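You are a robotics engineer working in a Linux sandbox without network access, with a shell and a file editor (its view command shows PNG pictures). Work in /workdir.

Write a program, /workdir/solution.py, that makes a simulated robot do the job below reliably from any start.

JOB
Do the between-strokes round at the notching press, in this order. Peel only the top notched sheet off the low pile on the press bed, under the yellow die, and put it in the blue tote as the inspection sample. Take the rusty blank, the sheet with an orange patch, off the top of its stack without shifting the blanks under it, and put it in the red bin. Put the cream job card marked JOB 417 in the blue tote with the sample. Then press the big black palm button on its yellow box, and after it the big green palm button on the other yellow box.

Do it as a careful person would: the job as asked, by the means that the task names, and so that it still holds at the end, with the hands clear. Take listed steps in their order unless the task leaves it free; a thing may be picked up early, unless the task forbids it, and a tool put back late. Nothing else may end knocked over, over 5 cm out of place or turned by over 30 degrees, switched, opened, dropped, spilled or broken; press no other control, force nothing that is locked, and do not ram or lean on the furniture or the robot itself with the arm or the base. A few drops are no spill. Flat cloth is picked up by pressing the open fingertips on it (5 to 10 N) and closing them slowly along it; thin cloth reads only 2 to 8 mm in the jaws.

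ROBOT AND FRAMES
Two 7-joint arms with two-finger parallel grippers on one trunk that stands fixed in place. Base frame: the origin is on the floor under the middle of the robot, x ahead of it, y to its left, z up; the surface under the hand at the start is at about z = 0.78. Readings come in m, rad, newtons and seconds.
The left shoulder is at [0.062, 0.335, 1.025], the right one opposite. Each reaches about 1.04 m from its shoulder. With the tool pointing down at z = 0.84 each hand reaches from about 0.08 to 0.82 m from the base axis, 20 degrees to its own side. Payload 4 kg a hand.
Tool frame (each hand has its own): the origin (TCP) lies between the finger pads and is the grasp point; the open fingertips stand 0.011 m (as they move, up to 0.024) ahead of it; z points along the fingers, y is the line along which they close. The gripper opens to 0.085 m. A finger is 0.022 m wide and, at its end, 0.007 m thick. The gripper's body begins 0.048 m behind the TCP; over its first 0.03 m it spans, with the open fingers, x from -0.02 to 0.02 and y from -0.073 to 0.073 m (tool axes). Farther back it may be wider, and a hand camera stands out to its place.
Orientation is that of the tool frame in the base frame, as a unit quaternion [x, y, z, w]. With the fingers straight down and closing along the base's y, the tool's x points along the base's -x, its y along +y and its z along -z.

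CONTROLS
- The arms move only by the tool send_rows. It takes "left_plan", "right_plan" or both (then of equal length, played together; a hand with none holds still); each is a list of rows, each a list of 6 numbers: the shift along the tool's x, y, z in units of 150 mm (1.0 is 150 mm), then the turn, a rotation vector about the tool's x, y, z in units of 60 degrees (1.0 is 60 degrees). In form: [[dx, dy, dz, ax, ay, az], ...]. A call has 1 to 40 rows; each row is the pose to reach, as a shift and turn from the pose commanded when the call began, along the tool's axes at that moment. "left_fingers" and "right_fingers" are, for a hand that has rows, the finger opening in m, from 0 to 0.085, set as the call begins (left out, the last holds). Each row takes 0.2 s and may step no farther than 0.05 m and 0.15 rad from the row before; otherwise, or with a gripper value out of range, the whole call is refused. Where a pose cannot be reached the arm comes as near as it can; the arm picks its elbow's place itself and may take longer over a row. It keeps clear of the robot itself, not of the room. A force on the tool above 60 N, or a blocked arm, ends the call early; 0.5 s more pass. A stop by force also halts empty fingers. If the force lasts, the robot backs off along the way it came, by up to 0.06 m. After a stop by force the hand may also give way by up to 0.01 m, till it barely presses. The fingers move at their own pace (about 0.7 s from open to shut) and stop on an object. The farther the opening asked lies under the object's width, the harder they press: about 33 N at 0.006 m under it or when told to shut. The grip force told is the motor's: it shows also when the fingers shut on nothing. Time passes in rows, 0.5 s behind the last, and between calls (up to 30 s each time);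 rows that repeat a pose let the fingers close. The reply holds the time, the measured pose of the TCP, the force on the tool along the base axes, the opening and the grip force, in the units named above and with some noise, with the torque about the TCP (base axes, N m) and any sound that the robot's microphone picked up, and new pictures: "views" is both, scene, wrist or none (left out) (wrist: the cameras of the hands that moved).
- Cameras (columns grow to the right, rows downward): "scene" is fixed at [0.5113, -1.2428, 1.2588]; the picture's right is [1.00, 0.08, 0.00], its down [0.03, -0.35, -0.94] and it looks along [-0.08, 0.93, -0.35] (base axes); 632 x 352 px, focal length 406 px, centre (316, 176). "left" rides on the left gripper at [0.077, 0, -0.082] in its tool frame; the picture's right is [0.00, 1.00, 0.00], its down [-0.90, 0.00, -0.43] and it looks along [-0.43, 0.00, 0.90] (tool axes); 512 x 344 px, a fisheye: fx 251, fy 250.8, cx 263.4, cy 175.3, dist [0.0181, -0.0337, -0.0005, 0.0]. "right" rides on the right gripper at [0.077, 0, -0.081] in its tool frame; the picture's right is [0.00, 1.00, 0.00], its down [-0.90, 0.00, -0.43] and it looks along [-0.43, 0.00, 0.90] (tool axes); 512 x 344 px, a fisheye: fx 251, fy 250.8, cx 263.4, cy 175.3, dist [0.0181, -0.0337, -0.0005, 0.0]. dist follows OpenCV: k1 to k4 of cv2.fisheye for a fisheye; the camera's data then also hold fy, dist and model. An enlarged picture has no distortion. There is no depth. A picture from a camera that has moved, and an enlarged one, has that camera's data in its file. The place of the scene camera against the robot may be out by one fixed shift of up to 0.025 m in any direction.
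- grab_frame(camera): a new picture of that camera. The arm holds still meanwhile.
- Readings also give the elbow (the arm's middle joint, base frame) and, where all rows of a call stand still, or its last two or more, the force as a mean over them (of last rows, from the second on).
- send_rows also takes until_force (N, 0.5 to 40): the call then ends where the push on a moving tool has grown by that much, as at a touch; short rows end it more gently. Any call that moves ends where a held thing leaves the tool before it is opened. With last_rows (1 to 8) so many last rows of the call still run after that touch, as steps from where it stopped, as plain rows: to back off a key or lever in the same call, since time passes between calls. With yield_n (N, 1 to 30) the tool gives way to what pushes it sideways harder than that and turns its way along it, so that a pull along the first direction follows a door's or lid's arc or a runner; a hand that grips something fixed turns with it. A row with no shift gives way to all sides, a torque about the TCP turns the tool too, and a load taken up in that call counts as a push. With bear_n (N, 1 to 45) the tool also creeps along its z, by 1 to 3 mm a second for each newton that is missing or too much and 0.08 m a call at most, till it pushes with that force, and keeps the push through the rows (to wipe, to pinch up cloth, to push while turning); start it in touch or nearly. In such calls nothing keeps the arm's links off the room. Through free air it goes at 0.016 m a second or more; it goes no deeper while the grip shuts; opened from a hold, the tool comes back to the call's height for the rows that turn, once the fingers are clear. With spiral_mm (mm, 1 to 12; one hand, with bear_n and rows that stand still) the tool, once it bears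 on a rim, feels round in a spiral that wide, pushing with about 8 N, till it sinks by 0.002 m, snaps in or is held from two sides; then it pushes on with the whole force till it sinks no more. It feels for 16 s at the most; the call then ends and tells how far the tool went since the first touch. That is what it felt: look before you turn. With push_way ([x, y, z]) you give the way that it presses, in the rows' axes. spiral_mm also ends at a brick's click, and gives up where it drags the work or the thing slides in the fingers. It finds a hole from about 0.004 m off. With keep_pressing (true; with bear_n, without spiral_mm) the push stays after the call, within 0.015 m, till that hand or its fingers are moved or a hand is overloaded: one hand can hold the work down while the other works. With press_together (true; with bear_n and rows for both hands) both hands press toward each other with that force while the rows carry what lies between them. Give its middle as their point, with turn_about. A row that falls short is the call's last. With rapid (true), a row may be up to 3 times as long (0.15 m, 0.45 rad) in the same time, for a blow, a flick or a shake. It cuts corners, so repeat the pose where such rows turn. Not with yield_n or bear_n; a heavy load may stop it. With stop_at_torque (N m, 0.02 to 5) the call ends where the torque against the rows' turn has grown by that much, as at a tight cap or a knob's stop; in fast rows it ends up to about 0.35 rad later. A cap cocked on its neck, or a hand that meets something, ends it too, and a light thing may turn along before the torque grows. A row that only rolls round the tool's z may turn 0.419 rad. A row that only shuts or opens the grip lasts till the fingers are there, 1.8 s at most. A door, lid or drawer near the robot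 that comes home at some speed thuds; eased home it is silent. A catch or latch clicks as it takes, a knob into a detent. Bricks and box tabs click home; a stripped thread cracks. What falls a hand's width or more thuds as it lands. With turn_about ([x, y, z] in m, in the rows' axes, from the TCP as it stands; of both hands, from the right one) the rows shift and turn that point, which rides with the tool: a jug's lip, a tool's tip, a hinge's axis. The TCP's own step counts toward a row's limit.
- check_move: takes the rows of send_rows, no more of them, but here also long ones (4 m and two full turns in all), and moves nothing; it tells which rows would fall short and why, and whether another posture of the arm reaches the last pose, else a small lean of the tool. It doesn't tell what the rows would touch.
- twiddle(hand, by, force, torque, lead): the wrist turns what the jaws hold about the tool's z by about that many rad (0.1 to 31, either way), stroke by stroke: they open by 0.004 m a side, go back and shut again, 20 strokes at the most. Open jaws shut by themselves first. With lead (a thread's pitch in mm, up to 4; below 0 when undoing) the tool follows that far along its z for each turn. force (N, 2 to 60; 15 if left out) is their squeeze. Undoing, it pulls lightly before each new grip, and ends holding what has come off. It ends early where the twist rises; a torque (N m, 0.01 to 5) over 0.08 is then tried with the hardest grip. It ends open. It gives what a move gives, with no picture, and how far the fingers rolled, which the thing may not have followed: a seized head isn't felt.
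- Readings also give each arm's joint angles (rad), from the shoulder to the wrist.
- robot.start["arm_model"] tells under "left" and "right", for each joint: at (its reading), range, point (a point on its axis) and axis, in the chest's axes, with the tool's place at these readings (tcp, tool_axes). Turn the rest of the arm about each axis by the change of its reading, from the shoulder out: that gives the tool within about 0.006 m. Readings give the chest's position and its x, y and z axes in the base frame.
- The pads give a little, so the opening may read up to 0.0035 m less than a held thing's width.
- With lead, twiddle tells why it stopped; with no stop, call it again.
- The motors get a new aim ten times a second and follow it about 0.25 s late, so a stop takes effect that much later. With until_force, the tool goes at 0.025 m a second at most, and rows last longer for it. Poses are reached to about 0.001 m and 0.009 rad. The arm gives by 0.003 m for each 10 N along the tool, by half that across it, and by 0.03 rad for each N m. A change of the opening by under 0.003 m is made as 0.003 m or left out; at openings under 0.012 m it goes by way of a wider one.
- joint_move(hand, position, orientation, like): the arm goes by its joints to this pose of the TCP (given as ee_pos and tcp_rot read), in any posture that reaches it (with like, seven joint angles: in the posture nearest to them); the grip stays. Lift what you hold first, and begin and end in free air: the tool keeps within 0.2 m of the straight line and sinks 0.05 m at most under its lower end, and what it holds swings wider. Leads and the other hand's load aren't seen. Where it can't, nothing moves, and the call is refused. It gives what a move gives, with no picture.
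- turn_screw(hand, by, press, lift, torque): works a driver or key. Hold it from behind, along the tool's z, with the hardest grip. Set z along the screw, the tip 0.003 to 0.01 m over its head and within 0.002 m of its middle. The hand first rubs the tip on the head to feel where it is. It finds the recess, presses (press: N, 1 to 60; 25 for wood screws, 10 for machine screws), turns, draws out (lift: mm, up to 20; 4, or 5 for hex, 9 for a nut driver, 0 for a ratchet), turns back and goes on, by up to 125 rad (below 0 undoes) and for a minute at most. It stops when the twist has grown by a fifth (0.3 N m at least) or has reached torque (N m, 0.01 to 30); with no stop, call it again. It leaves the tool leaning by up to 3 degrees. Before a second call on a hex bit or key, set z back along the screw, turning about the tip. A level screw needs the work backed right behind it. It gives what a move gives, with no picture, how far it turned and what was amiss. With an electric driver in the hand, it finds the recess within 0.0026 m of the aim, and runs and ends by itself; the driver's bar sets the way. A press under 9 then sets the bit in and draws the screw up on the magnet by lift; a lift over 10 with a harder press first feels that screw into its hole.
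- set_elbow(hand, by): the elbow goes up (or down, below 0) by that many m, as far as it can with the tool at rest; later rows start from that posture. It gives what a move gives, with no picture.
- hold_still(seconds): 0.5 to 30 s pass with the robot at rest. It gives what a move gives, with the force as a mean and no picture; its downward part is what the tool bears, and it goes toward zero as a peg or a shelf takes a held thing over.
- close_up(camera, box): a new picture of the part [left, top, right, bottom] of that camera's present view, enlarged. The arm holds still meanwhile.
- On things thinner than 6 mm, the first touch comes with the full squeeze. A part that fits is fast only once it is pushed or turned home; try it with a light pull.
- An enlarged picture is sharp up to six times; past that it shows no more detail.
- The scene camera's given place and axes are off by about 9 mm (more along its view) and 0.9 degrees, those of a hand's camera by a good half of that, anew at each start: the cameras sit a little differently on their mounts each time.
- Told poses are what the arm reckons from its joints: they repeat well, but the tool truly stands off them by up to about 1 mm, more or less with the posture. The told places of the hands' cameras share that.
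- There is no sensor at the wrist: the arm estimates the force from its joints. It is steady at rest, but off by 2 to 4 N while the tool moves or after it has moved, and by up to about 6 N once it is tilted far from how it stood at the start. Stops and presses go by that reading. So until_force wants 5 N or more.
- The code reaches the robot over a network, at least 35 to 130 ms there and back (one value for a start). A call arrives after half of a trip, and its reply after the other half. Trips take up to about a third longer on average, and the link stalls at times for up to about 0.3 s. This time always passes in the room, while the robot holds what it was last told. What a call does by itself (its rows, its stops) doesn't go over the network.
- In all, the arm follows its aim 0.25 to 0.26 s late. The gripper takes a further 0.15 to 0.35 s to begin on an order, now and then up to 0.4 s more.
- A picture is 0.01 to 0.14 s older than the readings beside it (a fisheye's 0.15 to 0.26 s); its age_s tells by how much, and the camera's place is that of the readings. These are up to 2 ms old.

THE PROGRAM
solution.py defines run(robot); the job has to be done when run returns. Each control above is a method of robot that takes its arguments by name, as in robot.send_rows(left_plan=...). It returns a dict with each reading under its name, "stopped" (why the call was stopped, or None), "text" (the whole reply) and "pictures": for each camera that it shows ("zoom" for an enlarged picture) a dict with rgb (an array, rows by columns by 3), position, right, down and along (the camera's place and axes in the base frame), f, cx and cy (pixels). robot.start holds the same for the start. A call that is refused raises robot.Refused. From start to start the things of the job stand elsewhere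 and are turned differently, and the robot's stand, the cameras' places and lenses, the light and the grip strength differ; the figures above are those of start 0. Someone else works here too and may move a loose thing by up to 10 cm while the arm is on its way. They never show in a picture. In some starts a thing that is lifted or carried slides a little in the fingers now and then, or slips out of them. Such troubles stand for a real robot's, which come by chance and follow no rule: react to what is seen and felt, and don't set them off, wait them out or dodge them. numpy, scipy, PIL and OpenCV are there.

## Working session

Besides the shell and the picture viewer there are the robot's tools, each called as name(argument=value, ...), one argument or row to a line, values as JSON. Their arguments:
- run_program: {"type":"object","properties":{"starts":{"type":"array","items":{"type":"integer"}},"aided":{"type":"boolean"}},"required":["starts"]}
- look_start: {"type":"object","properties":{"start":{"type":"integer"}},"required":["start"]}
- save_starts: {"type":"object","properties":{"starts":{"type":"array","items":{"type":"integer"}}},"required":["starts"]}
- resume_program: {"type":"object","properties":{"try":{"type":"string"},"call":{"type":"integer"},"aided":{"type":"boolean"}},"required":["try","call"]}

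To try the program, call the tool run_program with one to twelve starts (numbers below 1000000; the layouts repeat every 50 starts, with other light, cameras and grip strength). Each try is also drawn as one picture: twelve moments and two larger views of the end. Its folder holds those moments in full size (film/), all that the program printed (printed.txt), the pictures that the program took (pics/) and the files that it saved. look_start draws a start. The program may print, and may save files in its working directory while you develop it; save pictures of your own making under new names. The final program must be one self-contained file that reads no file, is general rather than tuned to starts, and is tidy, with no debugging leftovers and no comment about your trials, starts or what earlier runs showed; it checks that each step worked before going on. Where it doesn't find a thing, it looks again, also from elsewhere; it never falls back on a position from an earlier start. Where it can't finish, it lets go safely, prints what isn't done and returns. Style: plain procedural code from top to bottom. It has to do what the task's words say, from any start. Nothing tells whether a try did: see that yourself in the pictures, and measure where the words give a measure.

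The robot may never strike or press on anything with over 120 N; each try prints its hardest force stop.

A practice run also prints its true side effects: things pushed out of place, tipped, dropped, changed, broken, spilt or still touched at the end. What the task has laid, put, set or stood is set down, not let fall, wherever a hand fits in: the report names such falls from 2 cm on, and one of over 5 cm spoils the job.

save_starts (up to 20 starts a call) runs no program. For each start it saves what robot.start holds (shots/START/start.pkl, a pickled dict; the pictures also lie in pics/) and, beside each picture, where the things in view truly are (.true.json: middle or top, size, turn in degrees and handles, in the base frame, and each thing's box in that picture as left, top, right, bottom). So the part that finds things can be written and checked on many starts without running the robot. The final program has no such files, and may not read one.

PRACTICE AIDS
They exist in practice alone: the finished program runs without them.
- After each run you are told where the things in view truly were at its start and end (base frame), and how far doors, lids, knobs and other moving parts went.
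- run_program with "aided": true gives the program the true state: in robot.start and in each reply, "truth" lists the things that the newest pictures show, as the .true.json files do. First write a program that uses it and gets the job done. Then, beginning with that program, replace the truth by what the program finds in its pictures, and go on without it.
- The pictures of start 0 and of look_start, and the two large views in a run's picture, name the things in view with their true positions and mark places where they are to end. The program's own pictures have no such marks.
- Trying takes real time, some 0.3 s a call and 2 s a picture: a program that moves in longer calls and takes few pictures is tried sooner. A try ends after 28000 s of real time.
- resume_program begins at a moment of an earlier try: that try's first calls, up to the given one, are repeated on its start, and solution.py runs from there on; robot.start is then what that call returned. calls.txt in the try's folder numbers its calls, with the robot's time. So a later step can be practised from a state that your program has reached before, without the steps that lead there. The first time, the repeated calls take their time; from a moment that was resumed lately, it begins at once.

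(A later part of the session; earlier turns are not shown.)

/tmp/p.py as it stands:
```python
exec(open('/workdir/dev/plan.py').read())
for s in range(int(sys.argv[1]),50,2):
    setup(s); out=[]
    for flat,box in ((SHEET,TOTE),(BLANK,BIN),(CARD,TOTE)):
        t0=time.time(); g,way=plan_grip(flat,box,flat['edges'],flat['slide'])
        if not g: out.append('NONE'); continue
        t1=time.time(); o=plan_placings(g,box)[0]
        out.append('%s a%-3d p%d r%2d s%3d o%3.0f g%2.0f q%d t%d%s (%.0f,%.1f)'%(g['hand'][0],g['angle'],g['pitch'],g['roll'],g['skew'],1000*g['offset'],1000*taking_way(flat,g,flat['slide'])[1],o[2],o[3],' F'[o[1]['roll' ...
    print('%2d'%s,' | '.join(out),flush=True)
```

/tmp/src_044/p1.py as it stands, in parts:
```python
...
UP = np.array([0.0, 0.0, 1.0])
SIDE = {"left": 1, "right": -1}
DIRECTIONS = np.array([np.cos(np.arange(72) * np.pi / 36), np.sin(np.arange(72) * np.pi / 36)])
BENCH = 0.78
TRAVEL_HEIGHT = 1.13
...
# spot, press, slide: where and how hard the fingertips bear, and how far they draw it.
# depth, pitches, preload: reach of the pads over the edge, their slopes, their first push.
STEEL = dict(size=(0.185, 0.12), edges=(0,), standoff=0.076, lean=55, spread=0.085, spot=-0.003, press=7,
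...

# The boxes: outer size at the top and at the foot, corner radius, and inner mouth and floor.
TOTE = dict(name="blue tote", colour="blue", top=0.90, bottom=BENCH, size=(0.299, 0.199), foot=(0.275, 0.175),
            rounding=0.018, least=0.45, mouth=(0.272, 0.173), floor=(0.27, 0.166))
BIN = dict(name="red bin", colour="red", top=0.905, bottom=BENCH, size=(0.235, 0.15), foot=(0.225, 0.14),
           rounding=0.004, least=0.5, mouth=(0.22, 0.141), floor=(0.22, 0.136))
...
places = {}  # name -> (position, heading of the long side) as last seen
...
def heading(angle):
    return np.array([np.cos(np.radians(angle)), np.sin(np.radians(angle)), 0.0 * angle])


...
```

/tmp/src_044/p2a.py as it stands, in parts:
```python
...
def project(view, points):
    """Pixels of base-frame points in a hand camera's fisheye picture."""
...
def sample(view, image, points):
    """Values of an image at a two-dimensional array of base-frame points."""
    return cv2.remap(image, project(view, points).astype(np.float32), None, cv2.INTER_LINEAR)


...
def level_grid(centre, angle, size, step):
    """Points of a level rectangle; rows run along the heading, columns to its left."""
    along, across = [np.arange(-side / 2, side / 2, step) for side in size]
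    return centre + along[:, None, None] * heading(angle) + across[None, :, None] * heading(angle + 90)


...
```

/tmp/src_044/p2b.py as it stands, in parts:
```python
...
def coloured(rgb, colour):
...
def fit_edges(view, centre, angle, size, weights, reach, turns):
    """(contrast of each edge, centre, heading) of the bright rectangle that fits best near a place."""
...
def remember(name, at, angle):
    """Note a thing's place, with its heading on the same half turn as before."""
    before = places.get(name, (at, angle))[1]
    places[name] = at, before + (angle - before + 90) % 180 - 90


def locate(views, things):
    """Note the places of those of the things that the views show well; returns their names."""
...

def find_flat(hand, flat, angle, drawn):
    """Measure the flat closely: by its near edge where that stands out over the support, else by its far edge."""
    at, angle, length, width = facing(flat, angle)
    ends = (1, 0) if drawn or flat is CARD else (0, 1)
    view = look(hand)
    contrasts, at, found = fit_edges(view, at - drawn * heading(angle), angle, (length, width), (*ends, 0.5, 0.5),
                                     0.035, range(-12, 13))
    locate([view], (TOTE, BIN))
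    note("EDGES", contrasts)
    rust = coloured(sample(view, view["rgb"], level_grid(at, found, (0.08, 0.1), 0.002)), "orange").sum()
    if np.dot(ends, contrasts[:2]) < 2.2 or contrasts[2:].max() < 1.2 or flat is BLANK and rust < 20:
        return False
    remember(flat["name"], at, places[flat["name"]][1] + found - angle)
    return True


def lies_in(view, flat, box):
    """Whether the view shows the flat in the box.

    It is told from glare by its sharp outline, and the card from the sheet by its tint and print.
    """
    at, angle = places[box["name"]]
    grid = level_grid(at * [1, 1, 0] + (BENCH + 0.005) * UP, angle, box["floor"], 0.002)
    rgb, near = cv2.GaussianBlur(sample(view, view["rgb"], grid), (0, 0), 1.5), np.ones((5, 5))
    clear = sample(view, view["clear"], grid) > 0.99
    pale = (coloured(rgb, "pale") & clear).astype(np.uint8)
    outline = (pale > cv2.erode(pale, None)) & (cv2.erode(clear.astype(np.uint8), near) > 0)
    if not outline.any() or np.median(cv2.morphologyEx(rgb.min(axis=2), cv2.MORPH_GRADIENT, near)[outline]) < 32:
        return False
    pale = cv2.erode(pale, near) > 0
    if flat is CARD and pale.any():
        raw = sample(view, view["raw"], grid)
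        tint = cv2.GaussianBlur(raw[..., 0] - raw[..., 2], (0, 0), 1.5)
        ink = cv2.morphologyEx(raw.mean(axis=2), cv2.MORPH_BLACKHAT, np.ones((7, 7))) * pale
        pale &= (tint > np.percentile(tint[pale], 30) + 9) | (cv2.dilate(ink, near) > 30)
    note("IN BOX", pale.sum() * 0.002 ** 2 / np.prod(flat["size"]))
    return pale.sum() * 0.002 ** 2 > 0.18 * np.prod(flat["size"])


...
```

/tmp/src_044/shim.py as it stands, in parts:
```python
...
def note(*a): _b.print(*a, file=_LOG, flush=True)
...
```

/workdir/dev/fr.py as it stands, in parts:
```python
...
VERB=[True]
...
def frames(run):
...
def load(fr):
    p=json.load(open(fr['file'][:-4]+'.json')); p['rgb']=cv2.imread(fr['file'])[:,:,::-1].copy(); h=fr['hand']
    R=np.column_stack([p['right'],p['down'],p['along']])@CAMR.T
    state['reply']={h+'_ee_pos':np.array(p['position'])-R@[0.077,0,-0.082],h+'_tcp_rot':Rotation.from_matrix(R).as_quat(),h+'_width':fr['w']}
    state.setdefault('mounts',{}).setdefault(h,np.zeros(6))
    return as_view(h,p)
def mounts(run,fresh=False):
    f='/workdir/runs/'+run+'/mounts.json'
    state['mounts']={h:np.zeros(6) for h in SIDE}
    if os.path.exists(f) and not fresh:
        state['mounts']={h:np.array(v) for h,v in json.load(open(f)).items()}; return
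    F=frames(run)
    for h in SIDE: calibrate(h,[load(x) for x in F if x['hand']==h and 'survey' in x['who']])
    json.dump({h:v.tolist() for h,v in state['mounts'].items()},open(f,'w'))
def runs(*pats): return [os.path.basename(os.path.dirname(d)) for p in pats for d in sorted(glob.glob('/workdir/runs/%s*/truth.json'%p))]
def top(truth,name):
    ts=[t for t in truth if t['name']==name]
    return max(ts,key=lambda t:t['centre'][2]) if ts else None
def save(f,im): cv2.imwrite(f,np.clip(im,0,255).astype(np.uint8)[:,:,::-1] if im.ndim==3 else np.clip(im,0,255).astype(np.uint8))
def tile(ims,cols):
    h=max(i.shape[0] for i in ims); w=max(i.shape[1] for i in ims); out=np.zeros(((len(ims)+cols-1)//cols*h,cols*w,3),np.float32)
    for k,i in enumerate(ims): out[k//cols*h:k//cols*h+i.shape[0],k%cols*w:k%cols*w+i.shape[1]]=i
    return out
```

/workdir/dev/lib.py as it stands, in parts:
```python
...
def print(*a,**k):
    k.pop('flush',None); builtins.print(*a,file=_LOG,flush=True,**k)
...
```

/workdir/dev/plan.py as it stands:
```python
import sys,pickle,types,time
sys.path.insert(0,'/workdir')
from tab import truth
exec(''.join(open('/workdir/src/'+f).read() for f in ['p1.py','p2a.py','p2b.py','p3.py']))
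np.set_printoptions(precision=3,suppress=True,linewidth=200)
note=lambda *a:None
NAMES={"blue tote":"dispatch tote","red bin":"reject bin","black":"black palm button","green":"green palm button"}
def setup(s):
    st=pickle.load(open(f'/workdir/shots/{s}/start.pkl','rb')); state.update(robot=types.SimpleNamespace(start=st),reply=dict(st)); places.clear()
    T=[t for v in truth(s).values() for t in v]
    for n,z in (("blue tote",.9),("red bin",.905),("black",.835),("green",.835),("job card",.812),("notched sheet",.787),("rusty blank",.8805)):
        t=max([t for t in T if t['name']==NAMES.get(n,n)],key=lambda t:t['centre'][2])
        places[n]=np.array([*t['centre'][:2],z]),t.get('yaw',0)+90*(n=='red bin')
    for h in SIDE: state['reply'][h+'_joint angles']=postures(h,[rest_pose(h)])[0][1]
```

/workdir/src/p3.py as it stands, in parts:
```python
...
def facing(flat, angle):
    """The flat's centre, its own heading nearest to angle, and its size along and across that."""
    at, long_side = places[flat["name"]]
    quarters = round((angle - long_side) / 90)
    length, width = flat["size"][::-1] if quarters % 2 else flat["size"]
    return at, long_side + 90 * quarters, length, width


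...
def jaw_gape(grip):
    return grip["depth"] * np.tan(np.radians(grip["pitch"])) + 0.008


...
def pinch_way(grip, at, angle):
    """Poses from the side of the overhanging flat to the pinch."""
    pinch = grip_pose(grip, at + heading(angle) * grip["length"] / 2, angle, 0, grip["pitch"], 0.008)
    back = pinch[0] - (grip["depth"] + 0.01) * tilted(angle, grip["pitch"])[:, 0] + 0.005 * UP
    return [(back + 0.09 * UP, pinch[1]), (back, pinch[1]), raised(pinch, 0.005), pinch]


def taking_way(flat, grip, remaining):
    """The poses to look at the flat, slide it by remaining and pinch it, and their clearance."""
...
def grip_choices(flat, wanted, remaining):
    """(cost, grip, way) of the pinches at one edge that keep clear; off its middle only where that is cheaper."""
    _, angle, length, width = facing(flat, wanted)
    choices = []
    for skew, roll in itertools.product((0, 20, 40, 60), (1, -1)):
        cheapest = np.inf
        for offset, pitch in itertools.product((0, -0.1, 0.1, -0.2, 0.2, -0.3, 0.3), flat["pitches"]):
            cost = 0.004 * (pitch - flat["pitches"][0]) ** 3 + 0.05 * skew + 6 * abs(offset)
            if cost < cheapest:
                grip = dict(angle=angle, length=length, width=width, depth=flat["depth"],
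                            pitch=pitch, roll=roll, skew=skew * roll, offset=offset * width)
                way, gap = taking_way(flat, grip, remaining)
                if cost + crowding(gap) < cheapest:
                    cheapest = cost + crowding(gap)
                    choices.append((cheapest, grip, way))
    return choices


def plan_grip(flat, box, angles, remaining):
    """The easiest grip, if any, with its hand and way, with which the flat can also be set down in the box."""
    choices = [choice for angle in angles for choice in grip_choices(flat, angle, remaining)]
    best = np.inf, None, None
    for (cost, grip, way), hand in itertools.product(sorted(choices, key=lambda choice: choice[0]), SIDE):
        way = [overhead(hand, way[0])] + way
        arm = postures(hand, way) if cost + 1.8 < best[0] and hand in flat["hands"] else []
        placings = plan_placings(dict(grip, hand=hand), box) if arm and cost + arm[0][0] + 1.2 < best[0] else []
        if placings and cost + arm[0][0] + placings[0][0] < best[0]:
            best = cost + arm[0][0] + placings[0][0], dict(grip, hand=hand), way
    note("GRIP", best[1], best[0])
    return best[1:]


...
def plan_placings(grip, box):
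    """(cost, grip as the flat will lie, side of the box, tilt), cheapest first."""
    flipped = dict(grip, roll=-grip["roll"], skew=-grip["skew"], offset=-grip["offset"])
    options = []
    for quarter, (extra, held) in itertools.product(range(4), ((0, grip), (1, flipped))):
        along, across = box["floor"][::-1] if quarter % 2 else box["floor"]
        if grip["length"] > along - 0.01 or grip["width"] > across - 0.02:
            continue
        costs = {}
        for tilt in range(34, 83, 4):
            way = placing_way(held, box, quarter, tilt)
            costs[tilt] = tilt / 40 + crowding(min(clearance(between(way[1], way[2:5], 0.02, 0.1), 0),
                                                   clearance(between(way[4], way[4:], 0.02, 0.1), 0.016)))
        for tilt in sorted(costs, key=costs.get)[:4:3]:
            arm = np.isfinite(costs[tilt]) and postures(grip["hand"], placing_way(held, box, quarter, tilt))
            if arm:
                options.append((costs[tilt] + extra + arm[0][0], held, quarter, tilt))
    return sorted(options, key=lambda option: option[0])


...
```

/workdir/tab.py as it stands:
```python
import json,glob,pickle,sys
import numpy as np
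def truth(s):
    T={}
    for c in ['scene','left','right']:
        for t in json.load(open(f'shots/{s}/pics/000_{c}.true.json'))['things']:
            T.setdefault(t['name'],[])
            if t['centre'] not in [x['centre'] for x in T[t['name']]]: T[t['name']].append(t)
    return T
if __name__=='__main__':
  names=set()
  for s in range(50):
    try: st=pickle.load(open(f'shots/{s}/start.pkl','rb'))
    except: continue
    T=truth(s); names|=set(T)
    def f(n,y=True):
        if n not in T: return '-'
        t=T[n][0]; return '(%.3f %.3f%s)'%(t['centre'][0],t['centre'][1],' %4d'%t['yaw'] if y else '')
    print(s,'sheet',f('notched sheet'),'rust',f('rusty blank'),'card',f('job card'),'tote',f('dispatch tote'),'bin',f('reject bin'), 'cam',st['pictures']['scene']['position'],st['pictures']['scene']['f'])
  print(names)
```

```bash
cd /workdir && cp -r src backup/src_049 && python - <<'E'
import re
p=open('src/p1.py').read()
old=p[p.index("# depth, pitches, preload"):p.index("# The boxes:")]
new='''# depth, spare, pitches, preload: reach of the pads over the edge, their play, slopes and first push.
# intake: how much deeper the closing jaws draw it. thickest: the widest that one alone reads in them.
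STEEL = dict(size=(0.185, 0.12), edges=(0,), standoff=0.076, lean=55, spread=0.085, spot=-0.003, press=7,
             depth=0.043, spare=0.004, pitches=(40, 43, 46, 50), preload=0.009, intake=0.009, thickest=0.0012)
SHEET = dict(STEEL, name="notched sheet", top=0.787, slide=0.052, hands=("right", "left"), least=0.3)
BLANK = dict(STEEL, name="rusty blank", top=0.8805, slide=0.048, hands=("left",), least=0.55)
CARD = dict(name="job card", size=(0.127, 0.076), top=0.812, edges=(0, 90, 180, 270), hands=("right", "left"),
            standoff=0.047, lean=70, spread=0.03, spot=0.008, press=5, slide=0.017,
            depth=0.021, spare=0.008, pitches=(46, 50), preload=0.002, intake=0, thickest=0.005,
            colour="white", bottom=0.81, foot=(0.127, 0.076), rounding=0.002, least=0.85)

'''
open('src/p1.py','w').write(p.replace(old,new))
p=open('src/p3.py').read()
p=p.replace('''np.tan(np.radians(grip["pitch"])) + 0.008''','''np.tan(np.radians(grip["pitch"])) + grip["spare"]''')
p=p.replace('''angle, 0, grip["pitch"], 0.008)''','''angle, 0, grip["pitch"], grip["spare"])''')
p=p.replace('''grip = dict(angle=angle, length=length, width=width, depth=flat["depth"],
                            pitch=pitch, roll=roll, skew=skew * roll, offset=offset * width)''','''grip = dict(flat, angle=angle, length=length, width=width,
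                            pitch=pitch, roll=roll, skew=skew * roll, offset=offset * width)''')
p=p.replace('''    flipped = dict(grip, roll=-grip["roll"]''','''    grip = dict(grip, depth=grip["depth"] + grip["intake"])
    flipped = dict(grip, roll=-grip["roll"]''')
p=p.replace('''note("GRIP", best[1], best[0])''','''note("GRIP", best[1] and [best[1][k] for k in "hand angle pitch roll skew offset".split()], best[0])''')
open('src/p3.py','w').write(p)
E
(python /tmp/p.py 0 > /tmp/o0.txt & python /tmp/p.py 1 > /tmp/o1.txt; wait); sort -n /tmp/o0.txt /tmp/o1.txt | sed 's/ ([0-9.,]*)//g'
```

```text
 0 r a13  p40 r 1 s  0 o  0 g 7 q3 t70  | l a0   p40 r 1 s  0 o-37 g15 q1 t70  | r a90  p46 r-1 s  0 o  0 g 8 q0 t46 
 1 r a13  p40 r 1 s  0 o  0 g 7 q3 t70  | l a0   p40 r-1 s  0 o-37 g15 q3 t70  | r a90  p46 r-1 s  0 o  0 g 8 q0 t46 
 2 r a13  p40 r 1 s  0 o  0 g 7 q1 t58  | l a0   p40 r-1 s  0 o-37 g15 q1 t70  | r a180 p46 r-1 s  0 o  0 g 8 q0 t66 
 3 r a13  p40 r 1 s  0 o  0 g 7 q1 t70  | l a0   p40 r-1 s  0 o-37 g15 q3 t70  | r a180 p46 r-1 s  0 o  0 g 8 q2 t66 
 4 r a13  p40 r 1 s  0 o  0 g 7 q1 t58  | l a0   p40 r-1 s  0 o-37 g15 q1 t70  | r a180 p46 r-1 s  0 o  0 g 8 q2 t66 
 5 r a13  p40 r-1 s  0 o  0 g 7 q1 t58  | l a0   p43 r-1 s  0 o-37 g15 q3 t70  | r a90  p50 r-1 s  0 o  0 g 6 q1 t58 
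 6 r a13  p40 r-1 s  0 o  0 g 7 q3 t70  | l a0   p40 r 1 s  0 o-37 g15 q1 t70  | r a90  p46 r-1 s  0 o  0 g 8 q0 t46 
 7 r a13  p40 r 1 s  0 o  0 g 7 q1 t58  | l a0   p40 r 1 s  0 o-37 g15 q3 t70  | r a180 p46 r-1 s  0 o  0 g 8 q0 t66 
 8 r a13  p40 r-1 s  0 o  0 g 7 q3 t70  | l a0   p40 r-1 s  0 o-37 g15 q1 t70  | r a180 p46 r-1 s  0 o 13 g 6 q0 t62 
 9 r a13  p40 r 1 s  0 o  0 g 7 q3 t70  | l a0   p40 r-1 s  0 o-37 g15 q1 t70  | r a180 p46 r-1 s  0 o  0 g 8 q0 t66 
10 r a13  p40 r-1 s  0 o  0 g 7 q3 t58  | l a0   p40 r-1 s  0 o-37 g15 q1 t70  | r a270 p46 r 1 s  0 o  0 g 8 q2 t46 
11 r a13  p40 r 1 s  0 o  0 g 7 q3 t58  | l a0   p40 r-1 s  0 o-37 g15 q3 t70  | r a180 p46 r 1 s  0 o  0 g 8 q3 t62 
12 r a13  p40 r-1 s  0 o  0 g 7 q1 t58  | l a0   p40 r-1 s  0 o-37 g15 q1 t70  | r a180 p46 r-1 s  0 o  0 g 8 q1 t62 
13 r a13  p40 r 1 s  0 o  0 g 7 q1 t58  | l a0   p40 r-1 s  0 o-37 g15 q1 t70  | r a90  p46 r-1 s  0 o  0 g 8 q3 t58 
14 r a13  p40 r-1 s  0 o  0 g 7 q3 t70  | l a0   p40 r-1 s  0 o-37 g15 q1 t70  | r a180 p46 r-1 s  0 o  0 g 8 q0 t66 
15 r a13  p40 r-1 s  0 o  0 g 7 q1 t58  | l a0   p40 r 1 s  0 o-37 g15 q1 t70  | r a270 p46 r 1 s  0 o  0 g 8 q3 t58 
16 r a13  p40 r-1 s  0 o  0 g 7 q3 t58  | l a0   p40 r-1 s  0 o-37 g15 q1 t70  | r a180 p46 r-1 s  0 o  0 g 8 q2 t78 
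17 r a13  p40 r 1 s  0 o  0 g 7 q1 t70  | l a0   p43 r-1 s  0 o-37 g15 q1 t70  | r a180 p46 r-1 s  0 o  0 g 8 q2 t66 
18 r a13  p40 r-1 s  0 o  0 g 7 q1 t58  | l a0   p40 r-1 s  0 o-37 g15 q1 t70  | r a180 p46 r-1 s  0 o  0 g 7 q1 t62 
19 r a13  p40 r 1 s  0 o  0 g 7 q3 t70  | l a0   p40 r-1 s  0 o-37 g15 q3 t70  | r a180 p46 r-1 s  0 o  0 g 8 q0 t78 
20 r a13  p40 r-1 s  0 o  0 g 7 q1 t70  | l a0   p40 r 1 s  0 o-37 g15 q1 t70  | r a90  p46 r-1 s  0 o  0 g 8 q2 t46 
21 r a13  p40 r-1 s  0 o  0 g 7 q1 t70  | l a0   p40 r 1 s  0 o-37 g15 q3 t70  | r a90  p46 r-1 s  0 o  0 g 8 q2 t46 
22 r a13  p40 r-1 s  0 o  0 g 7 q1 t70  | l a0   p40 r-1 s  0 o-37 g15 q3 t70  | r a270 p46 r 1 s  0 o  0 g 8 q0 t46 
23 r a13  p40 r 1 s  0 o  0 g 7 q3 t70  | l a0   p40 r-1 s  0 o-37 g15 q1 t70  | r a180 p46 r-1 s  0 o  0 g 8 q0 t66 
24 r a13  p40 r 1 s  0 o  0 g 7 q1 t70  | l a0   p40 r 1 s  0 o-37 g15 q1 t70  | r a90  p46 r-1 s  0 o  0 g 8 q2 t46 
25 r a13  p40 r-1 s  0 o  0 g 7 q3 t58  | l a0   p40 r-1 s  0 o-37 g15 q3 t70  | r a180 p46 r-1 s  0 o  0 g 8 q3 t62 
26 r a13  p40 r-1 s  0 o  0 g 7 q1 t58  | l a0   p40 r-1 s  0 o-37 g15 q3 t70  | r a180 p46 r-1 s  0 o  0 g 8 q0 t66 
27 r a13  p40 r 1 s  0 o  0 g 7 q1 t70  | l a0   p40 r-1 s  0 o-37 g15 q1 t70  | r a180 p46 r-1 s-20 o  0 g 9 q3 t62 
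28 r a13  p40 r 1 s  0 o  0 g 7 q3 t70  | l a0   p40 r-1 s  0 o-37 g15 q1 t70  | r a90  p50 r-1 s-20 o  0 g 6 q0 t50 
29 r a13  p40 r 1 s  0 o  0 g 7 q1 t58  | l a0   p40 r-1 s  0 o-37 g15 q3 t70  | r a180 p46 r-1 s  0 o  0 g 8 q3 t62 
30 r a13  p40 r 1 s  0 o  0 g 7 q3 t70  | l a0   p40 r-1 s  0 o-37 g15 q3 t70  | r a180 p46 r-1 s  0 o  0 g 8 q0 t66 
31 r a13  p40 r-1 s  0 o  0 g 7 q3 t70  | l a0   p40 r-1 s  0 o-37 g15 q3 t70  | r a180 p46 r-1 s  0 o  0 g 8 q3 t62 
32 r a13  p40 r-1 s  0 o  0 g 7 q3 t58  | l a0   p40 r-1 s  0 o-37 g15 q3 t70  | r a270 p46 r 1 s  0 o  0 g 8 q1 t58 
33 r a13  p40 r 1 s  0 o  0 g 7 q3 t58  | l a0   p40 r-1 s  0 o-37 g15 q3 t70  | r a0   p50 r 1 s  0 o  0 g 8 q0 t66 
34 r a13  p40 r 1 s  0 o  0 g 7 q1 t58  | l a0   p40 r 1 s  0 o-37 g15 q3 t70  | r a270 p46 r 1 s  0 o  0 g 8 q1 t58 
35 r a13  p40 r-1 s  0 o  0 g 7 q3 t70  | l a0   p40 r 1 s  0 o-37 g15 q3 t70  | r a90  p46 r-1 s  0 o  0 g 8 q0 t46 
36 r a13  p40 r 1 s  0 o  0 g 7 q1 t58  | l a0   p40 r-1 s  0 o-37 g15 q1 t70  | r a180 p46 r-1 s  0 o  0 g 8 q0 t66 
37 r a13  p40 r 1 s  0 o  0 g 7 q1 t70  | l a0   p40 r-1 s  0 o-37 g15 q1 t70  | r a180 p46 r-1 s  0 o  0 g 8 q2 t66 
38 r a13  p40 r 1 s  0 o  0 g 7 q3 t70  | l a0   p40 r 1 s  0 o-37 g15 q3 t70  | r a90  p50 r-1 s  0 o  0 g 8 q0 t46 
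39 r a13  p40 r 1 s  0 o  0 g 7 q3 t70  | l a0   p40 r-1 s  0 o-37 g15 q1 t70  | r a0   p46 r 1 s  0 o  0 g 8 q2 t66 
40 r a13  p40 r 1 s  0 o  0 g 7 q1 t58  | l a0   p43 r-1 s  0 o-37 g15 q1 t70  | r a180 p46 r-1 s  0 o  0 g 8 q0 t66 
41 NONE | l a0   p40 r-1 s  0 o-37 g15 q3 t70  | r a0   p50 r 1 s  0 o  0 g 5 q2 t66 
42 r a13  p43 r-1 s  0 o-18 g 4 q3 t58  | l a0   p40 r-1 s  0 o-37 g15 q1 t70  | r a90  p46 r-1 s  0 o  0 g 8 q2 t58 
43 r a13  p40 r 1 s  0 o  0 g 7 q1 t70  | l a0   p40 r-1 s  0 o-37 g15 q1 t70  | r a90  p46 r-1 s  0 o  0 g 8 q1 t58 
44 r a13  p40 r 1 s  0 o  0 g 7 q1 t58  | l a0   p40 r-1 s  0 o-37 g15 q3 t70  | r a180 p46 r-1 s  0 o  0 g 8 q0 t78 
45 r a13  p40 r 1 s  0 o  0 g 7 q1 t70  | l a0   p40 r-1 s  0 o-37 g15 q3 t70  | r a270 p50 r 1 s  0 o  0 g 8 q0 t46 
46 r a13  p40 r-1 s  0 o  0 g 7 q1 t58  | l a0   p40 r-1 s  0 o-37 g15 q3 t70  | r a180 p46 r-1 s  0 o  0 g 8 q1 t62 
47 r a13  p40 r 1 s  0 o  0 g 7 q1 t58  | l a0   p40 r-1 s  0 o-37 g15 q3 t70  | r a180 p46 r-1 s  0 o  0 g 8 q3 t62 
48 r a13  p40 r 1 s  0 o  0 g 7 q3 t70  | l a0   p40 r-1 s  0 o-37 g15 q3 t70  | r a90  p46 r-1 s  0 o  0 g 8 q0 t46 
49 r a13  p43 r 1 s  0 o  0 g 7 q3 t70  | l a0   p40 r-1 s  0 o-37 g15 q1 t70  | r a180 p46 r-1 s  0 o  0 g 8 q0 t66 
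```

```bash
cd /workdir && cat > /tmp/q.py <<'E'
exec(open('/workdir/dev/plan.py').read())
for s in (41,42,49):
  setup(s); print(s,{k:(v[0],v[1]) for k,v in places.items()})
  for pitches in ((40,43,46,50),(40,43,46,50,54),(40,43,46,50,54,58)):
    SHEET['pitches']=pitches
    g,way=plan_grip(SHEET,TOTE,(0,),SHEET['slide'])
    print(pitches, g and [g[k] for k in "hand angle pitch roll skew offset".split()], g and taking_way(SHEET,g,SHEET['slide'])[1])
E
python /tmp/q.py
```

```text
41 {'blue tote': (array([ 0.461, -0.138,  0.9  ]), 180.0), 'red bin': (array([0.353, 0.472, 0.905]), 180.0), 'black': (array([0.535, 0.08 , 0.835]), 0), 'green': (array([ 0.535, -0.3  ,  0.835]), 0), 'job card': (array([0.3  , 0.054, 0.812]), -90.0), 'notched sheet': (array([ 0.819, -0.103,  0.787]), -77.0), 'rusty blank': (array([0.702, 0.334, 0.88 ]), -90.0)}
(40, 43, 46, 50) None None
(40, 43, 46, 50, 54) ['right', 13.0, 54, -1, 0, -0.0555] 0.006142964301344221
(40, 43, 46, 50, 54, 58) ['right', 13.0, 54, -1, 0, -0.0555] 0.006142964301344221
42 {'blue tote': (array([ 0.338, -0.63 ,  0.9  ]), 164.0), 'red bin': (array([ 0.46 , -0.102,  0.905]), 174.0), 'black': (array([0.535, 0.03 , 0.835]), 0), 'green': (array([ 0.535, -0.35 ,  0.835]), 0), 'job card': (array([ 0.3  , -0.27 ,  0.812]), -90.0), 'notched sheet': (array([ 0.819, -0.153,  0.787]), -77.0), 'rusty blank': (array([0.702, 0.284, 0.88 ]), -90.0)}
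(40, 43, 46, 50) ['right', 13.0, 43, -1, 0, -0.0185] 0.0036962315476299565
(40, 43, 46, 50, 54) ['right', 13.0, 43, -1, 0, -0.0185] 0.0036962315476299565
(40, 43, 46, 50, 54, 58) ['right', 13.0, 43, -1, 0, -0.0185] 0.0036962315476299565
49 {'blue tote': (array([ 0.423, -0.225,  0.9  ]), 99.0), 'red bin': (array([0.348, 0.35 , 0.905]), -9.0), 'black': (array([ 0.535, -0.02 ,  0.835]), 0), 'green': (array([ 0.535, -0.4  ,  0.835]), 0), 'job card': (array([0.3  , 0.033, 0.812]), -90.0), 'notched sheet': (array([ 0.819, -0.203,  0.787]), -77.0), 'rusty blank': (array([0.702, 0.234, 0.88 ]), -90.0)}
(40, 43, 46, 50) ['right', 13.0, 43, 1, 0, 0.0] 0.0070779933458560915
(40, 43, 46, 50, 54) ['right', 13.0, 43, 1, 0, 0.0] 0.0070779933458560915
(40, 43, 46, 50, 54, 58) ['right', 13.0, 43, 1, 0, 0.0] 0.0070779933458560915
```

look_start(
  start=41,
)

```text
clock: 0.0
left_ee_pos: [0.3784, 0.2618, 1.1359]
left_tcp_rot: [0.0, 1.0, 0.0, 0.0]
left_wrist_force: [0.0, 0.0, 0.0]
left_ft_torque: [0.0, 0.0, 0.0]
left_width: 0.0852
left_grip_force: 0.0
left_joint angles: [0.045, 0.031, -0.166, 1.539, 0.005, 1.573, 2.929]
left_elbow: [0.073, 0.335, 1.4452]
right_ee_pos: [0.339, -0.5418, 1.1805]
right_tcp_rot: [0.001, 1.0, -0.001, 0.001]
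right_wrist_force: [0.0, 0.0, 0.0]
right_ft_torque: [0.0, 0.0, 0.0]
right_width: 0.0852
right_grip_force: 0.0
right_joint angles: [-0.642, 0.093, 0.012, 1.332, -0.002, 1.716, -2.489]
right_elbow: [0.088, -0.3581, 1.4439]
chest position: [-0.0001, -0.0001, 1.0248]
chest axes: [[1.0, -0.0002, 0.0], [0.0002, 1.0, 0.0], [0.0, 0.0, 1.0]]
pictures: runs/050_start41/pics/000_scene.png, runs/050_start41/pics/000_right.png, runs/050_start41/pics/000_left.png
```

```bash
cd /workdir && sed -i 's/pitches=(40, 43, 46, 50), preload=0.009, intake=0.009, thickest=0.0012)/pitches=(40, 43, 46, 50, 54), preload=0.009, intake=0.009, thickest=0.0012)/' src/p1.py && cat dev/fr.py; ls runs/044_start214/pics | tail -12
```

```text
import sys,json,glob,re,types,time
import numpy as np,cv2
np.set_printoptions(precision=3,suppress=True,linewidth=200)
import os
SRC=[f for f in ['p1.py','p2a.py','p2b.py'] if os.path.exists('/workdir/src/'+f)]
exec(''.join(open('/workdir/src/'+f).read() for f in SRC))
VERB=[True]
def note(*a):
    if VERB[0]: print('   ',*a)
CAMR=np.column_stack([[0,1,0],[-0.9025,0,-0.4307],[-0.4307,0,0.9025]])
def frames(run):
    d='/workdir/runs/'+run
    T=json.load(open(d+'/truth.json')); keys=sorted(T,key=int)
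    W={}
    for l in open(d+'/log.txt'):
        m=re.match(r' *(\d+) +[\d.]+ [lr] (grab_frame|close_up).* w (\S+)',l)
        if m: W[m[1]]=float(m[3])
    fs=[f for f in sorted(glob.glob(d+'/pics/*.png')) if '/000_' not in f]
    out=[]
    for f,k in [(d+'/pics/000_left.png',None),(d+'/pics/000_right.png',None)]+list(zip(fs,keys)):
        out.append(dict(file=f,hand=f.split('_')[-1][:-4],who=T[k]['who'] if k else ['survey'],truth=T[k]['truth'] if k else [],w=W.get(k,0.085)))
    return out
def load(fr):
    p=json.load(open(fr['file'][:-4]+'.json')); p['rgb']=cv2.imread(fr['file'])[:,:,::-1].copy(); h=fr['hand']
    R=np.column_stack([p['right'],p['down'],p['along']])@CAMR.T
    state['reply']={h+'_ee_pos':np.array(p['position'])-R@[0.077,0,-0.082],h+'_tcp_rot':Rotation.from_matrix(R).as_quat(),h+'_width':fr['w']}
    state.setdefault('mounts',{}).setdefault(h,np.zeros(6))
    return as_view(h,p)
def mounts(run,fresh=False):
    f='/workdir/runs/'+run+'/mounts.json'
    state['mounts']={h:np.zeros(6) for h in SIDE}
    if os.path.exists(f) and not fresh:
        state['mounts']={h:np.array(v) for h,v in json.load(open(f)).items()}; return
    F=frames(run)
    for h in SIDE: calibrate(h,[load(x) for x in F if x['hand']==h and 'survey' in x['who']])
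    json.dump({h:v.tolist() for h,v in state['mounts'].items()},open(f,'w'))
def runs(*pats): return [os.path.basename(os.path.dirname(d)) for p in pats for d in sorted(glob.glob('/workdir/runs/%s*/truth.json'%p))]
def top(truth,name):
    ts=[t for t in truth if t['name']==name]
    return max(ts,key=lambda t:t['centre'][2]) if ts else None
def save(f,im): cv2.imwrite(f,np.clip(im,0,255).astype(np.uint8)[:,:,::-1] if im.ndim==3 else np.clip(im,0,255).astype(np.uint8))
def tile(ims,cols):
    h=max(i.shape[0] for i in ims); w=max(i.shape[1] for i in ims); out=np.zeros(((len(ims)+cols-1)//cols*h,cols*w,3),np.float32)
    for k,i in enumerate(ims): out[k//cols*h:k//cols*h+i.shape[0],k%cols*w:k%cols*w+i.shape[1]]=i
    return out
157_left.json
157_left.png
161_left.json
161_left.png
165_left.json
165_left.png
170_left.json
170_left.png
173_left.json
173_left.png
181_left.json
181_left.png
```

```bash
cd /workdir && cat > /tmp/r.py <<'E'
exec(open('/workdir/dev/fr.py').read()); VERB[0]=False
ims=[]
for r in runs('043','044'):
    mounts(r); out=[]
    for fr in frames(r):
        t=top(fr['truth'],'rusty blank')
        if not t or 'find_flat' not in fr['who'] or fr['hand']!='left' or abs(t['centre'][2]-0.88)>0.003: continue
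        v=load(fr); c=np.array([*t['centre'][:2],BLANK['top']])
        if np.linalg.norm(v['at']-c)>0.3: continue
        g=level_grid(c,t['yaw'],(0.2,0.14),0.001); rgb=sample(v,v['rgb'],g); m=coloured(rgb,'orange')
        if m.sum()<50: continue
        ij=np.argwhere(m); out.append(((ij.min(0)+ij.max(0))/2-[100,70],np.ptp(ij,axis=0),ij.mean(0)-[100,70]))
        if r=='044_start214': ims.append(sample(v,v['rgb'],level_grid(c,0,(0.3,0.3),0.001))[::-1,::-1])
    print(r,*[f"{a} {b} {c.round()}" for a,b,c in out[:3]],sep=' | ')
save('/tmp/a.png',tile(ims,3))
E
python /tmp/r.py
```

```text
043_start188 | [ 8.5 -1. ] [49 30] [ 7. -1.] | [ 7.5 -2. ] [49 30] [ 7. -2.] | [ 8.5 -1.5] [49 29] [ 8. -1.]
043_start191 | [ 7.5 -2.5] [51 35] [ 8. -2.] | [ 8. -3.] [50 34] [ 8. -2.] | [ 8. -2.] [50 32] [ 7. -1.]
043_start205 | [ 8. -1.] [50 34] [ 8. -1.] | [8. 0.] [50 32] [8. 0.]
043_start209 | [ 8.  -4.5] [50 33] [ 8. -4.] | [ 8. -4.] [50 32] [ 8. -4.]
043_start211 | [ 9. -1.] [50 34] [ 9. -0.] | [ 9. -1.] [50 32] [ 9. -0.] | [ 9.  -1.5] [50 33] [ 9. -1.]
043_start212 | [ 9. -2.] [48 30] [ 9. -2.] | [ 9. -2.] [48 28] [ 8. -1.]
044_start191 | [ 7.5 -2.5] [51 35] [ 7. -2.] | [ 7.5 -3. ] [51 34] [ 7. -3.] | [ 7.  -2.5] [50 31] [ 7. -2.]
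044_start211 | [ 9. -1.] [50 34] [ 9. -0.] | [ 9.  -0.5] [50 31] [ 9. -0.] | [ 8.5 -1. ] [49 32] [ 9. -0.]
044_start212 | [ 9.5 -1.5] [45 23] [6. 0.] | [ 9. -2.] [50 30] [ 9. -1.]
044_start213 | [ 7.  -2.5] [50 35] [ 7. -2.] | [ 7.5 -2.5] [49 31] [ 7. -2.]
044_start214 | [ 9.5 -0.5] [47 27] [8. 0.] | [10.  -0.5] [48 27] [8. 0.] | [ 9.  -0.5] [48 27] [7. 0.]
044_start215 | [ 8. -3.] [50 36] [ 8. -2.] | [ 8.5 -3. ] [51 34] [ 8. -2.]
044_start217 | [ 7.5 -1.5] [51 35] [ 8. -1.] | [ 7.5 -1.5] [51 33] [ 7. -2.]
044_start219 | [ 7.5 -1.5] [51 35] [ 8. -1.] | [ 7.5 -1.5] [51 33] [ 7. -1.] | [ 8.5 -1.5] [51 33] [ 8. -1.]
```

View /tmp/a.png

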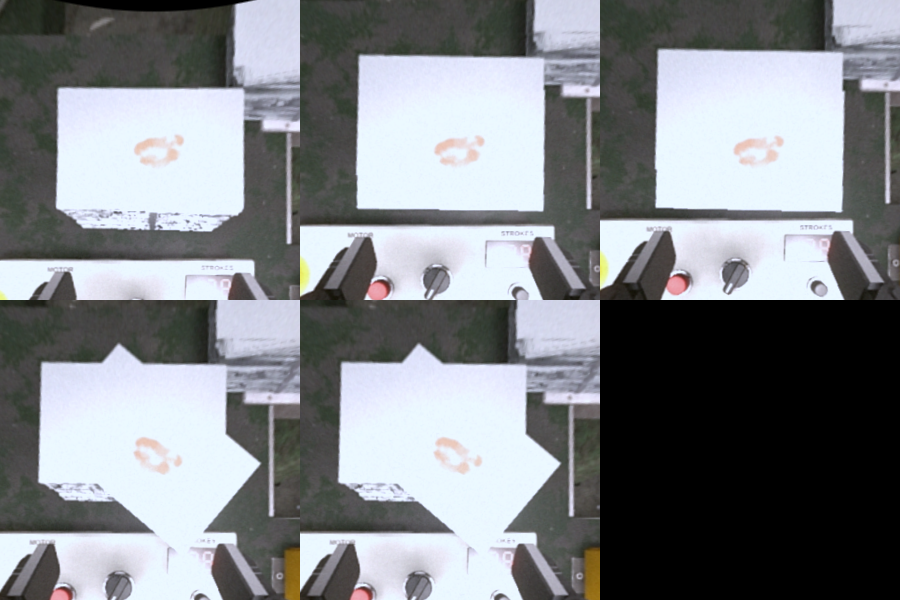

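```bash
cd /workdir && python - <<'E'
p=open('src/p2b.py').read()
old=p[p.index("def find_flat("):p.index("def lies_in(")]
new='''def find_flat(view, flat, angle, ends, reach=0.035, turns=range(-12, 13)):
    """Measure the flat closely about where it is expected, by its sides and its near or far end or both."""
    at, angle, length, width = facing(flat, angle)
    contrasts, at, found = fit_edges(view, at, angle, (length, width), (*ends, 0.5, 0.5), reach, turns)
    note("EDGES", contrasts)
    if np.max(ends * contrasts[:2]) < 2.2 or contrasts[2:].max() < 1.2:
        return False
    if flat is BLANK:
        grid = level_grid(at, found, (length, width), 0.002)
        rust = grid[coloured(sample(view, view["rgb"], grid), "orange")]
        if len(rust) < 20 or np.linalg.norm(np.median(rust, axis=0) - at) > 0.02:
            return False
    remember(flat["name"], at, places[flat["name"]][1] + found - angle)
    return True


def find_at_home(view, flat, angle):
    """Measure the flat where it lies squarely on its support; only a sheet's far edge is surely its own."""
    locate([view], (TOTE, BIN))
    return find_flat(view, flat, angle, NEAR if flat is CARD else FAR)


def find_astray(view, flat, home, angle):
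    """Measure the flat, however it lies on its support, by what stands out beyond the other sheets."""
    remember(flat["name"], home, places[flat["name"]][1])
    if flat is not CARD:
        pile = level_grid(home - 0.004 * heading(angle), angle, np.add(flat["size"][::-1], (0.02, 0.012)), 0.002)
        outline = cv2.convexHull(project(view, pile).reshape(-1, 2).astype(np.int32))
        view = dict(view, clear=cv2.fillConvexPoly(view["clear"].copy(), outline, 0))
    return find_flat(view, flat, angle, (0.5, 0.5), 0.07, range(-90, 90, 2))


'''
open('src/p2b.py','w').write(p.replace(old,new))
p=open('src/p1.py').read()
p=p.replace('''SIDE = {"left": 1, "right": -1}
''','''SIDE = {"left": 1, "right": -1}
NEAR, FAR = (1, 0), (0, 1)
''')
open('src/p1.py','w').write(p)
E
cat > /tmp/r.py <<'E'
exec(open('/workdir/dev/fr.py').read()); VERB[0]=False
exec(open('/workdir/src/p3.py').read())
ims=[]; E=[]
def note(*a):
    if a[0]=='EDGES': E.append(a[1])
for r in runs('043','044'):
    mounts(r)
    for flat in (SHEET,BLANK,CARD):
      out=[]; home=None
      for fr in frames(r):
        t=top(fr['truth'],flat['name'])
        if not t or 'find_flat' not in fr['who'] or abs(t['centre'][2]-flat['top'])>0.003: continue
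        v=load(fr); c=np.array([*t['centre'][:2],flat['top']])
        if np.linalg.norm(v['at']-c)>0.3 or (c-v['at'])@v['axes'][:,2]/np.linalg.norm(c-v['at'])<0.9: continue
        if home is None: home=c,t['yaw']
        places[flat['name']]=home; a=facing(flat,np.degrees(np.arctan2(-v['axes'][0,0],v['axes'][1,0]))+180)[1]
        t0=time.time(); ok=find_astray(v,flat,home[0],a); at,an=places[flat['name']]
        out.append(f"{1000*np.linalg.norm(c-home[0]):.0f}mm {'OK' if ok else 'no'} {E[-1].round(1)}"+(f" e{1000*np.linalg.norm(at-c):.0f},{(an-t['yaw']+90)%180-90:.0f}" if ok else ''))
        if flat is SHEET and len(out)<3 and len(ims)<8: ims.append(sample(v,v['rgb'],level_grid(home[0],a,(0.3,0.3),0.001))[::-1,::-1])
      print(r[-3:],flat['name'][:3],*(out[:2]+out[2:][-1:]),sep=' | ')
print(time.time()-t0)
save('/tmp/a.png',tile(ims,4))
E
python /tmp/r.py | sed 's/  */ /g; s/\[ /[/g'
```

```text
188 | not | 0mm no [0.9 0.2 -0. 4.6] | 37mm OK [5.1 0. 0. 2.4] e12,0 | 42mm OK [5.4 0. 1.1 1.3] e2,-1
188 | rus | 0mm no [3.2 0.7 4.7 0. ] | 27mm no [4.9 0.2 4.9 -0. ] | 33mm no [4.6 0.2 5.2 -0. ]
188 | job | 0mm OK [6.2 5.9 5.8 6. ] e1,0 | 19mm OK [6.3 0.4 5.2 5.5] e2,0
191 | not | 0mm no [3.6 -0.1 1.2 1.3] | 36mm no [-0. 0.6 5.7 1.5] | 44mm OK [6.3 0. 1.3 1.6] e2,0
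191 | rus | 0mm no [3.2 0.4 3.8 0. ] | 27mm no [4.7 0.2 4.4 0. ] | 35mm no [4.6 0.3 4.3 -0. ]
191 | job
205 | not | 0mm no [3.3 0.1 0.9 1.2] | 46mm OK [6.2 0. 1.6 1.4] e1,0
205 | rus | 0mm no [3.6 -0. 4.7 0. ] | 37mm no [5.1 -0.6 5.8 -0. ]
205 | job | 0mm OK [7. 6.6 6.7 5.9] e1,0 | 19mm OK [7.1 1.9 6.5 5.6] e1,0
209 | not | 0mm no [0.9 0. 0.4 4.4] | 45mm OK [6.2 0. 1.5 1.4] e1,0
209 | rus | 0mm no [3.6 0.1 4.1 0. ] | 35mm no [4.5 0.2 4.6 0.1]
209 | job | 0mm OK [6.7 6.4 6.1 6.9] e1,0 | 18mm OK [6.3 3.7 6.6 6.9] e1,-1
211 | not | 0mm no [2.6 0. 1.2 1.4] | 37mm no [0.8 0. 1.4 5.5] | 44mm OK [6.4 0. 1.5 1.2] e1,0
211 | rus | 0mm no [3.6 0.5 4. 0. ] | 32mm no [4.9 -0.5 5. -0. ] | 35mm no [1. -0. 6.7 0.3]
211 | job | 0mm OK [6.6 6.8 6.9 6.3] e0,0 | 19mm OK [6.9 3.9 6.7 6.2] e1,-1 | 17mm OK [6.9 4. 6.7 6.4] e1,-1
212 | not | 0mm no [0.7 0.1 0. 4.4] | 45mm OK [5.6 0. 1.7 1.4] e1,1
212 | rus | 0mm no [3.7 0.1 4.5 0. ] | 36mm no [5. -0.3 5.6 -0. ]
212 | job | 0mm OK [6.7 6.6 6.9 6.7] e1,0 | 18mm OK [6.6 3.5 6.9 6.9] e1,0
191 | not | 0mm no [0.9 -0. 0.4 4.8] | 0mm no [3.5 -0.1 1.4 1.1] | 42mm OK [6.1 0. 1.3 1.4] e2,0
191 | rus | 0mm no [3.4 0.1 3.9 0. ] | 31mm no [4.7 0. 4.7 0. ] | 38mm no [4.8 -0.6 5. -0. ]
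191 | job | 0mm OK [7. 6.6 7. 6.4] e1,0 | 18mm OK [6.6 3.7 7. 6.1] e1,0
211 | not | 0mm no [3.2 0.1 1. 1.2] | 39mm no [5.9 0. 1.1 0.9] | 44mm OK [6.4 0. 1.5 1.1] e1,1
211 | rus | 0mm no [3.6 0.5 4.5 0. ] | 36mm no [5. -0.7 5.4 -0. ] | 40mm no [4.9 -0.1 5.2 0. ]
211 | job | 0mm OK [6.7 6.7 7. 6.3] e0,0 | 18mm OK [6.5 4.5 6.4 6.9] e0,0
212 | not | 0mm no [0.8 -0. 0.5 4.5] | 44mm OK [5.8 0. 1.5 1.3] e2,1
212 | rus | 0mm no [3.7 0.1 4.8 0. ] | 43mm no [5.1 -0.3 5.6 0. ]
212 | job | 0mm OK [6.8 6.1 6.8 6.6] e1,0 | 18mm OK [6.5 3.4 6.8 6.4] e1,-1
213 | not | 0mm no [0.7 -0.1 0.6 4.5] | 0mm no [0.8 -0. 0.7 4.7] | 46mm OK [5.4 0. 1.6 1.3] e2,-1
213 | rus | 0mm no [3.6 -0.5 4.9 0. ] | 42mm no [4.5 -0.7 6.1 0. ]
213 | job | 0mm OK [7. 6. 6. 6.5] e1,0 | 19mm OK [7.3 3.1 6.1 6.6] e1,0
214 | not | 0mm no [0.4 0. 0.4 5.2] | 37mm no [5.9 0. 1.2 0.9] | 44mm OK [5.9 0. 1.5 1.4] e4,0
214 | rus | 0mm no [3.5 0.6 4.6 0. ] | 34mm no [4.6 0. 5.5 -0. ] | 64mm no [0.4 0. 5.6 0.3]
214 | job
215 | not | 0mm no [3.2 0.2 1.3 1.3] | 46mm OK [6.1 0. 1.6 1.6] e2,0 | 41mm OK [6. 0. 1.3 1.2] e2,0
215 | rus | 0mm no [3.8 0.3 4.4 0. ] | 43mm no [5.2 0.1 5.1 0. ]
215 | job | 0mm OK [6.7 7.1 7.3 6.5] e2,0 | 19mm OK [7.1 4.1 7.1 6.9] e2,0
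217 | not | 0mm no [0.1 1. 1. 3.7] | 41mm OK [5.8 0. 1.3 1. ] e2,-1 | 46mm OK [5.9 0. 1.6 1.3] e2,0
217 | rus | 0mm no [3.4 0.4 3.9 0. ] | 38mm no [4.9 -0.7 4.9 0. ]
217 | job | 0mm OK [6.6 6.6 6.5 6.8] e1,0 | 16mm OK [6.7 3.8 6.1 7. ] e2,0
219 | not | 0mm no [3.1 0.2 0.9 1.6] | 37mm OK [5.5 0. -0.1 2.3] e14,1 | 43mm OK [5.8 0. 1.1 1.3] e2,1
219 | rus | 0mm no [3.3 0.3 4.1 0. ] | 31mm no [4.4 0.1 4.9 0. ] | 39mm no [4.8 -0.6 5.3 0. ]
219 | job | 0mm OK [6.4 6.3 5.4 6.6] e1,0 | 18mm OK [6.6 2.9 5.9 6.8] e1,0
1.1330528259277344
```

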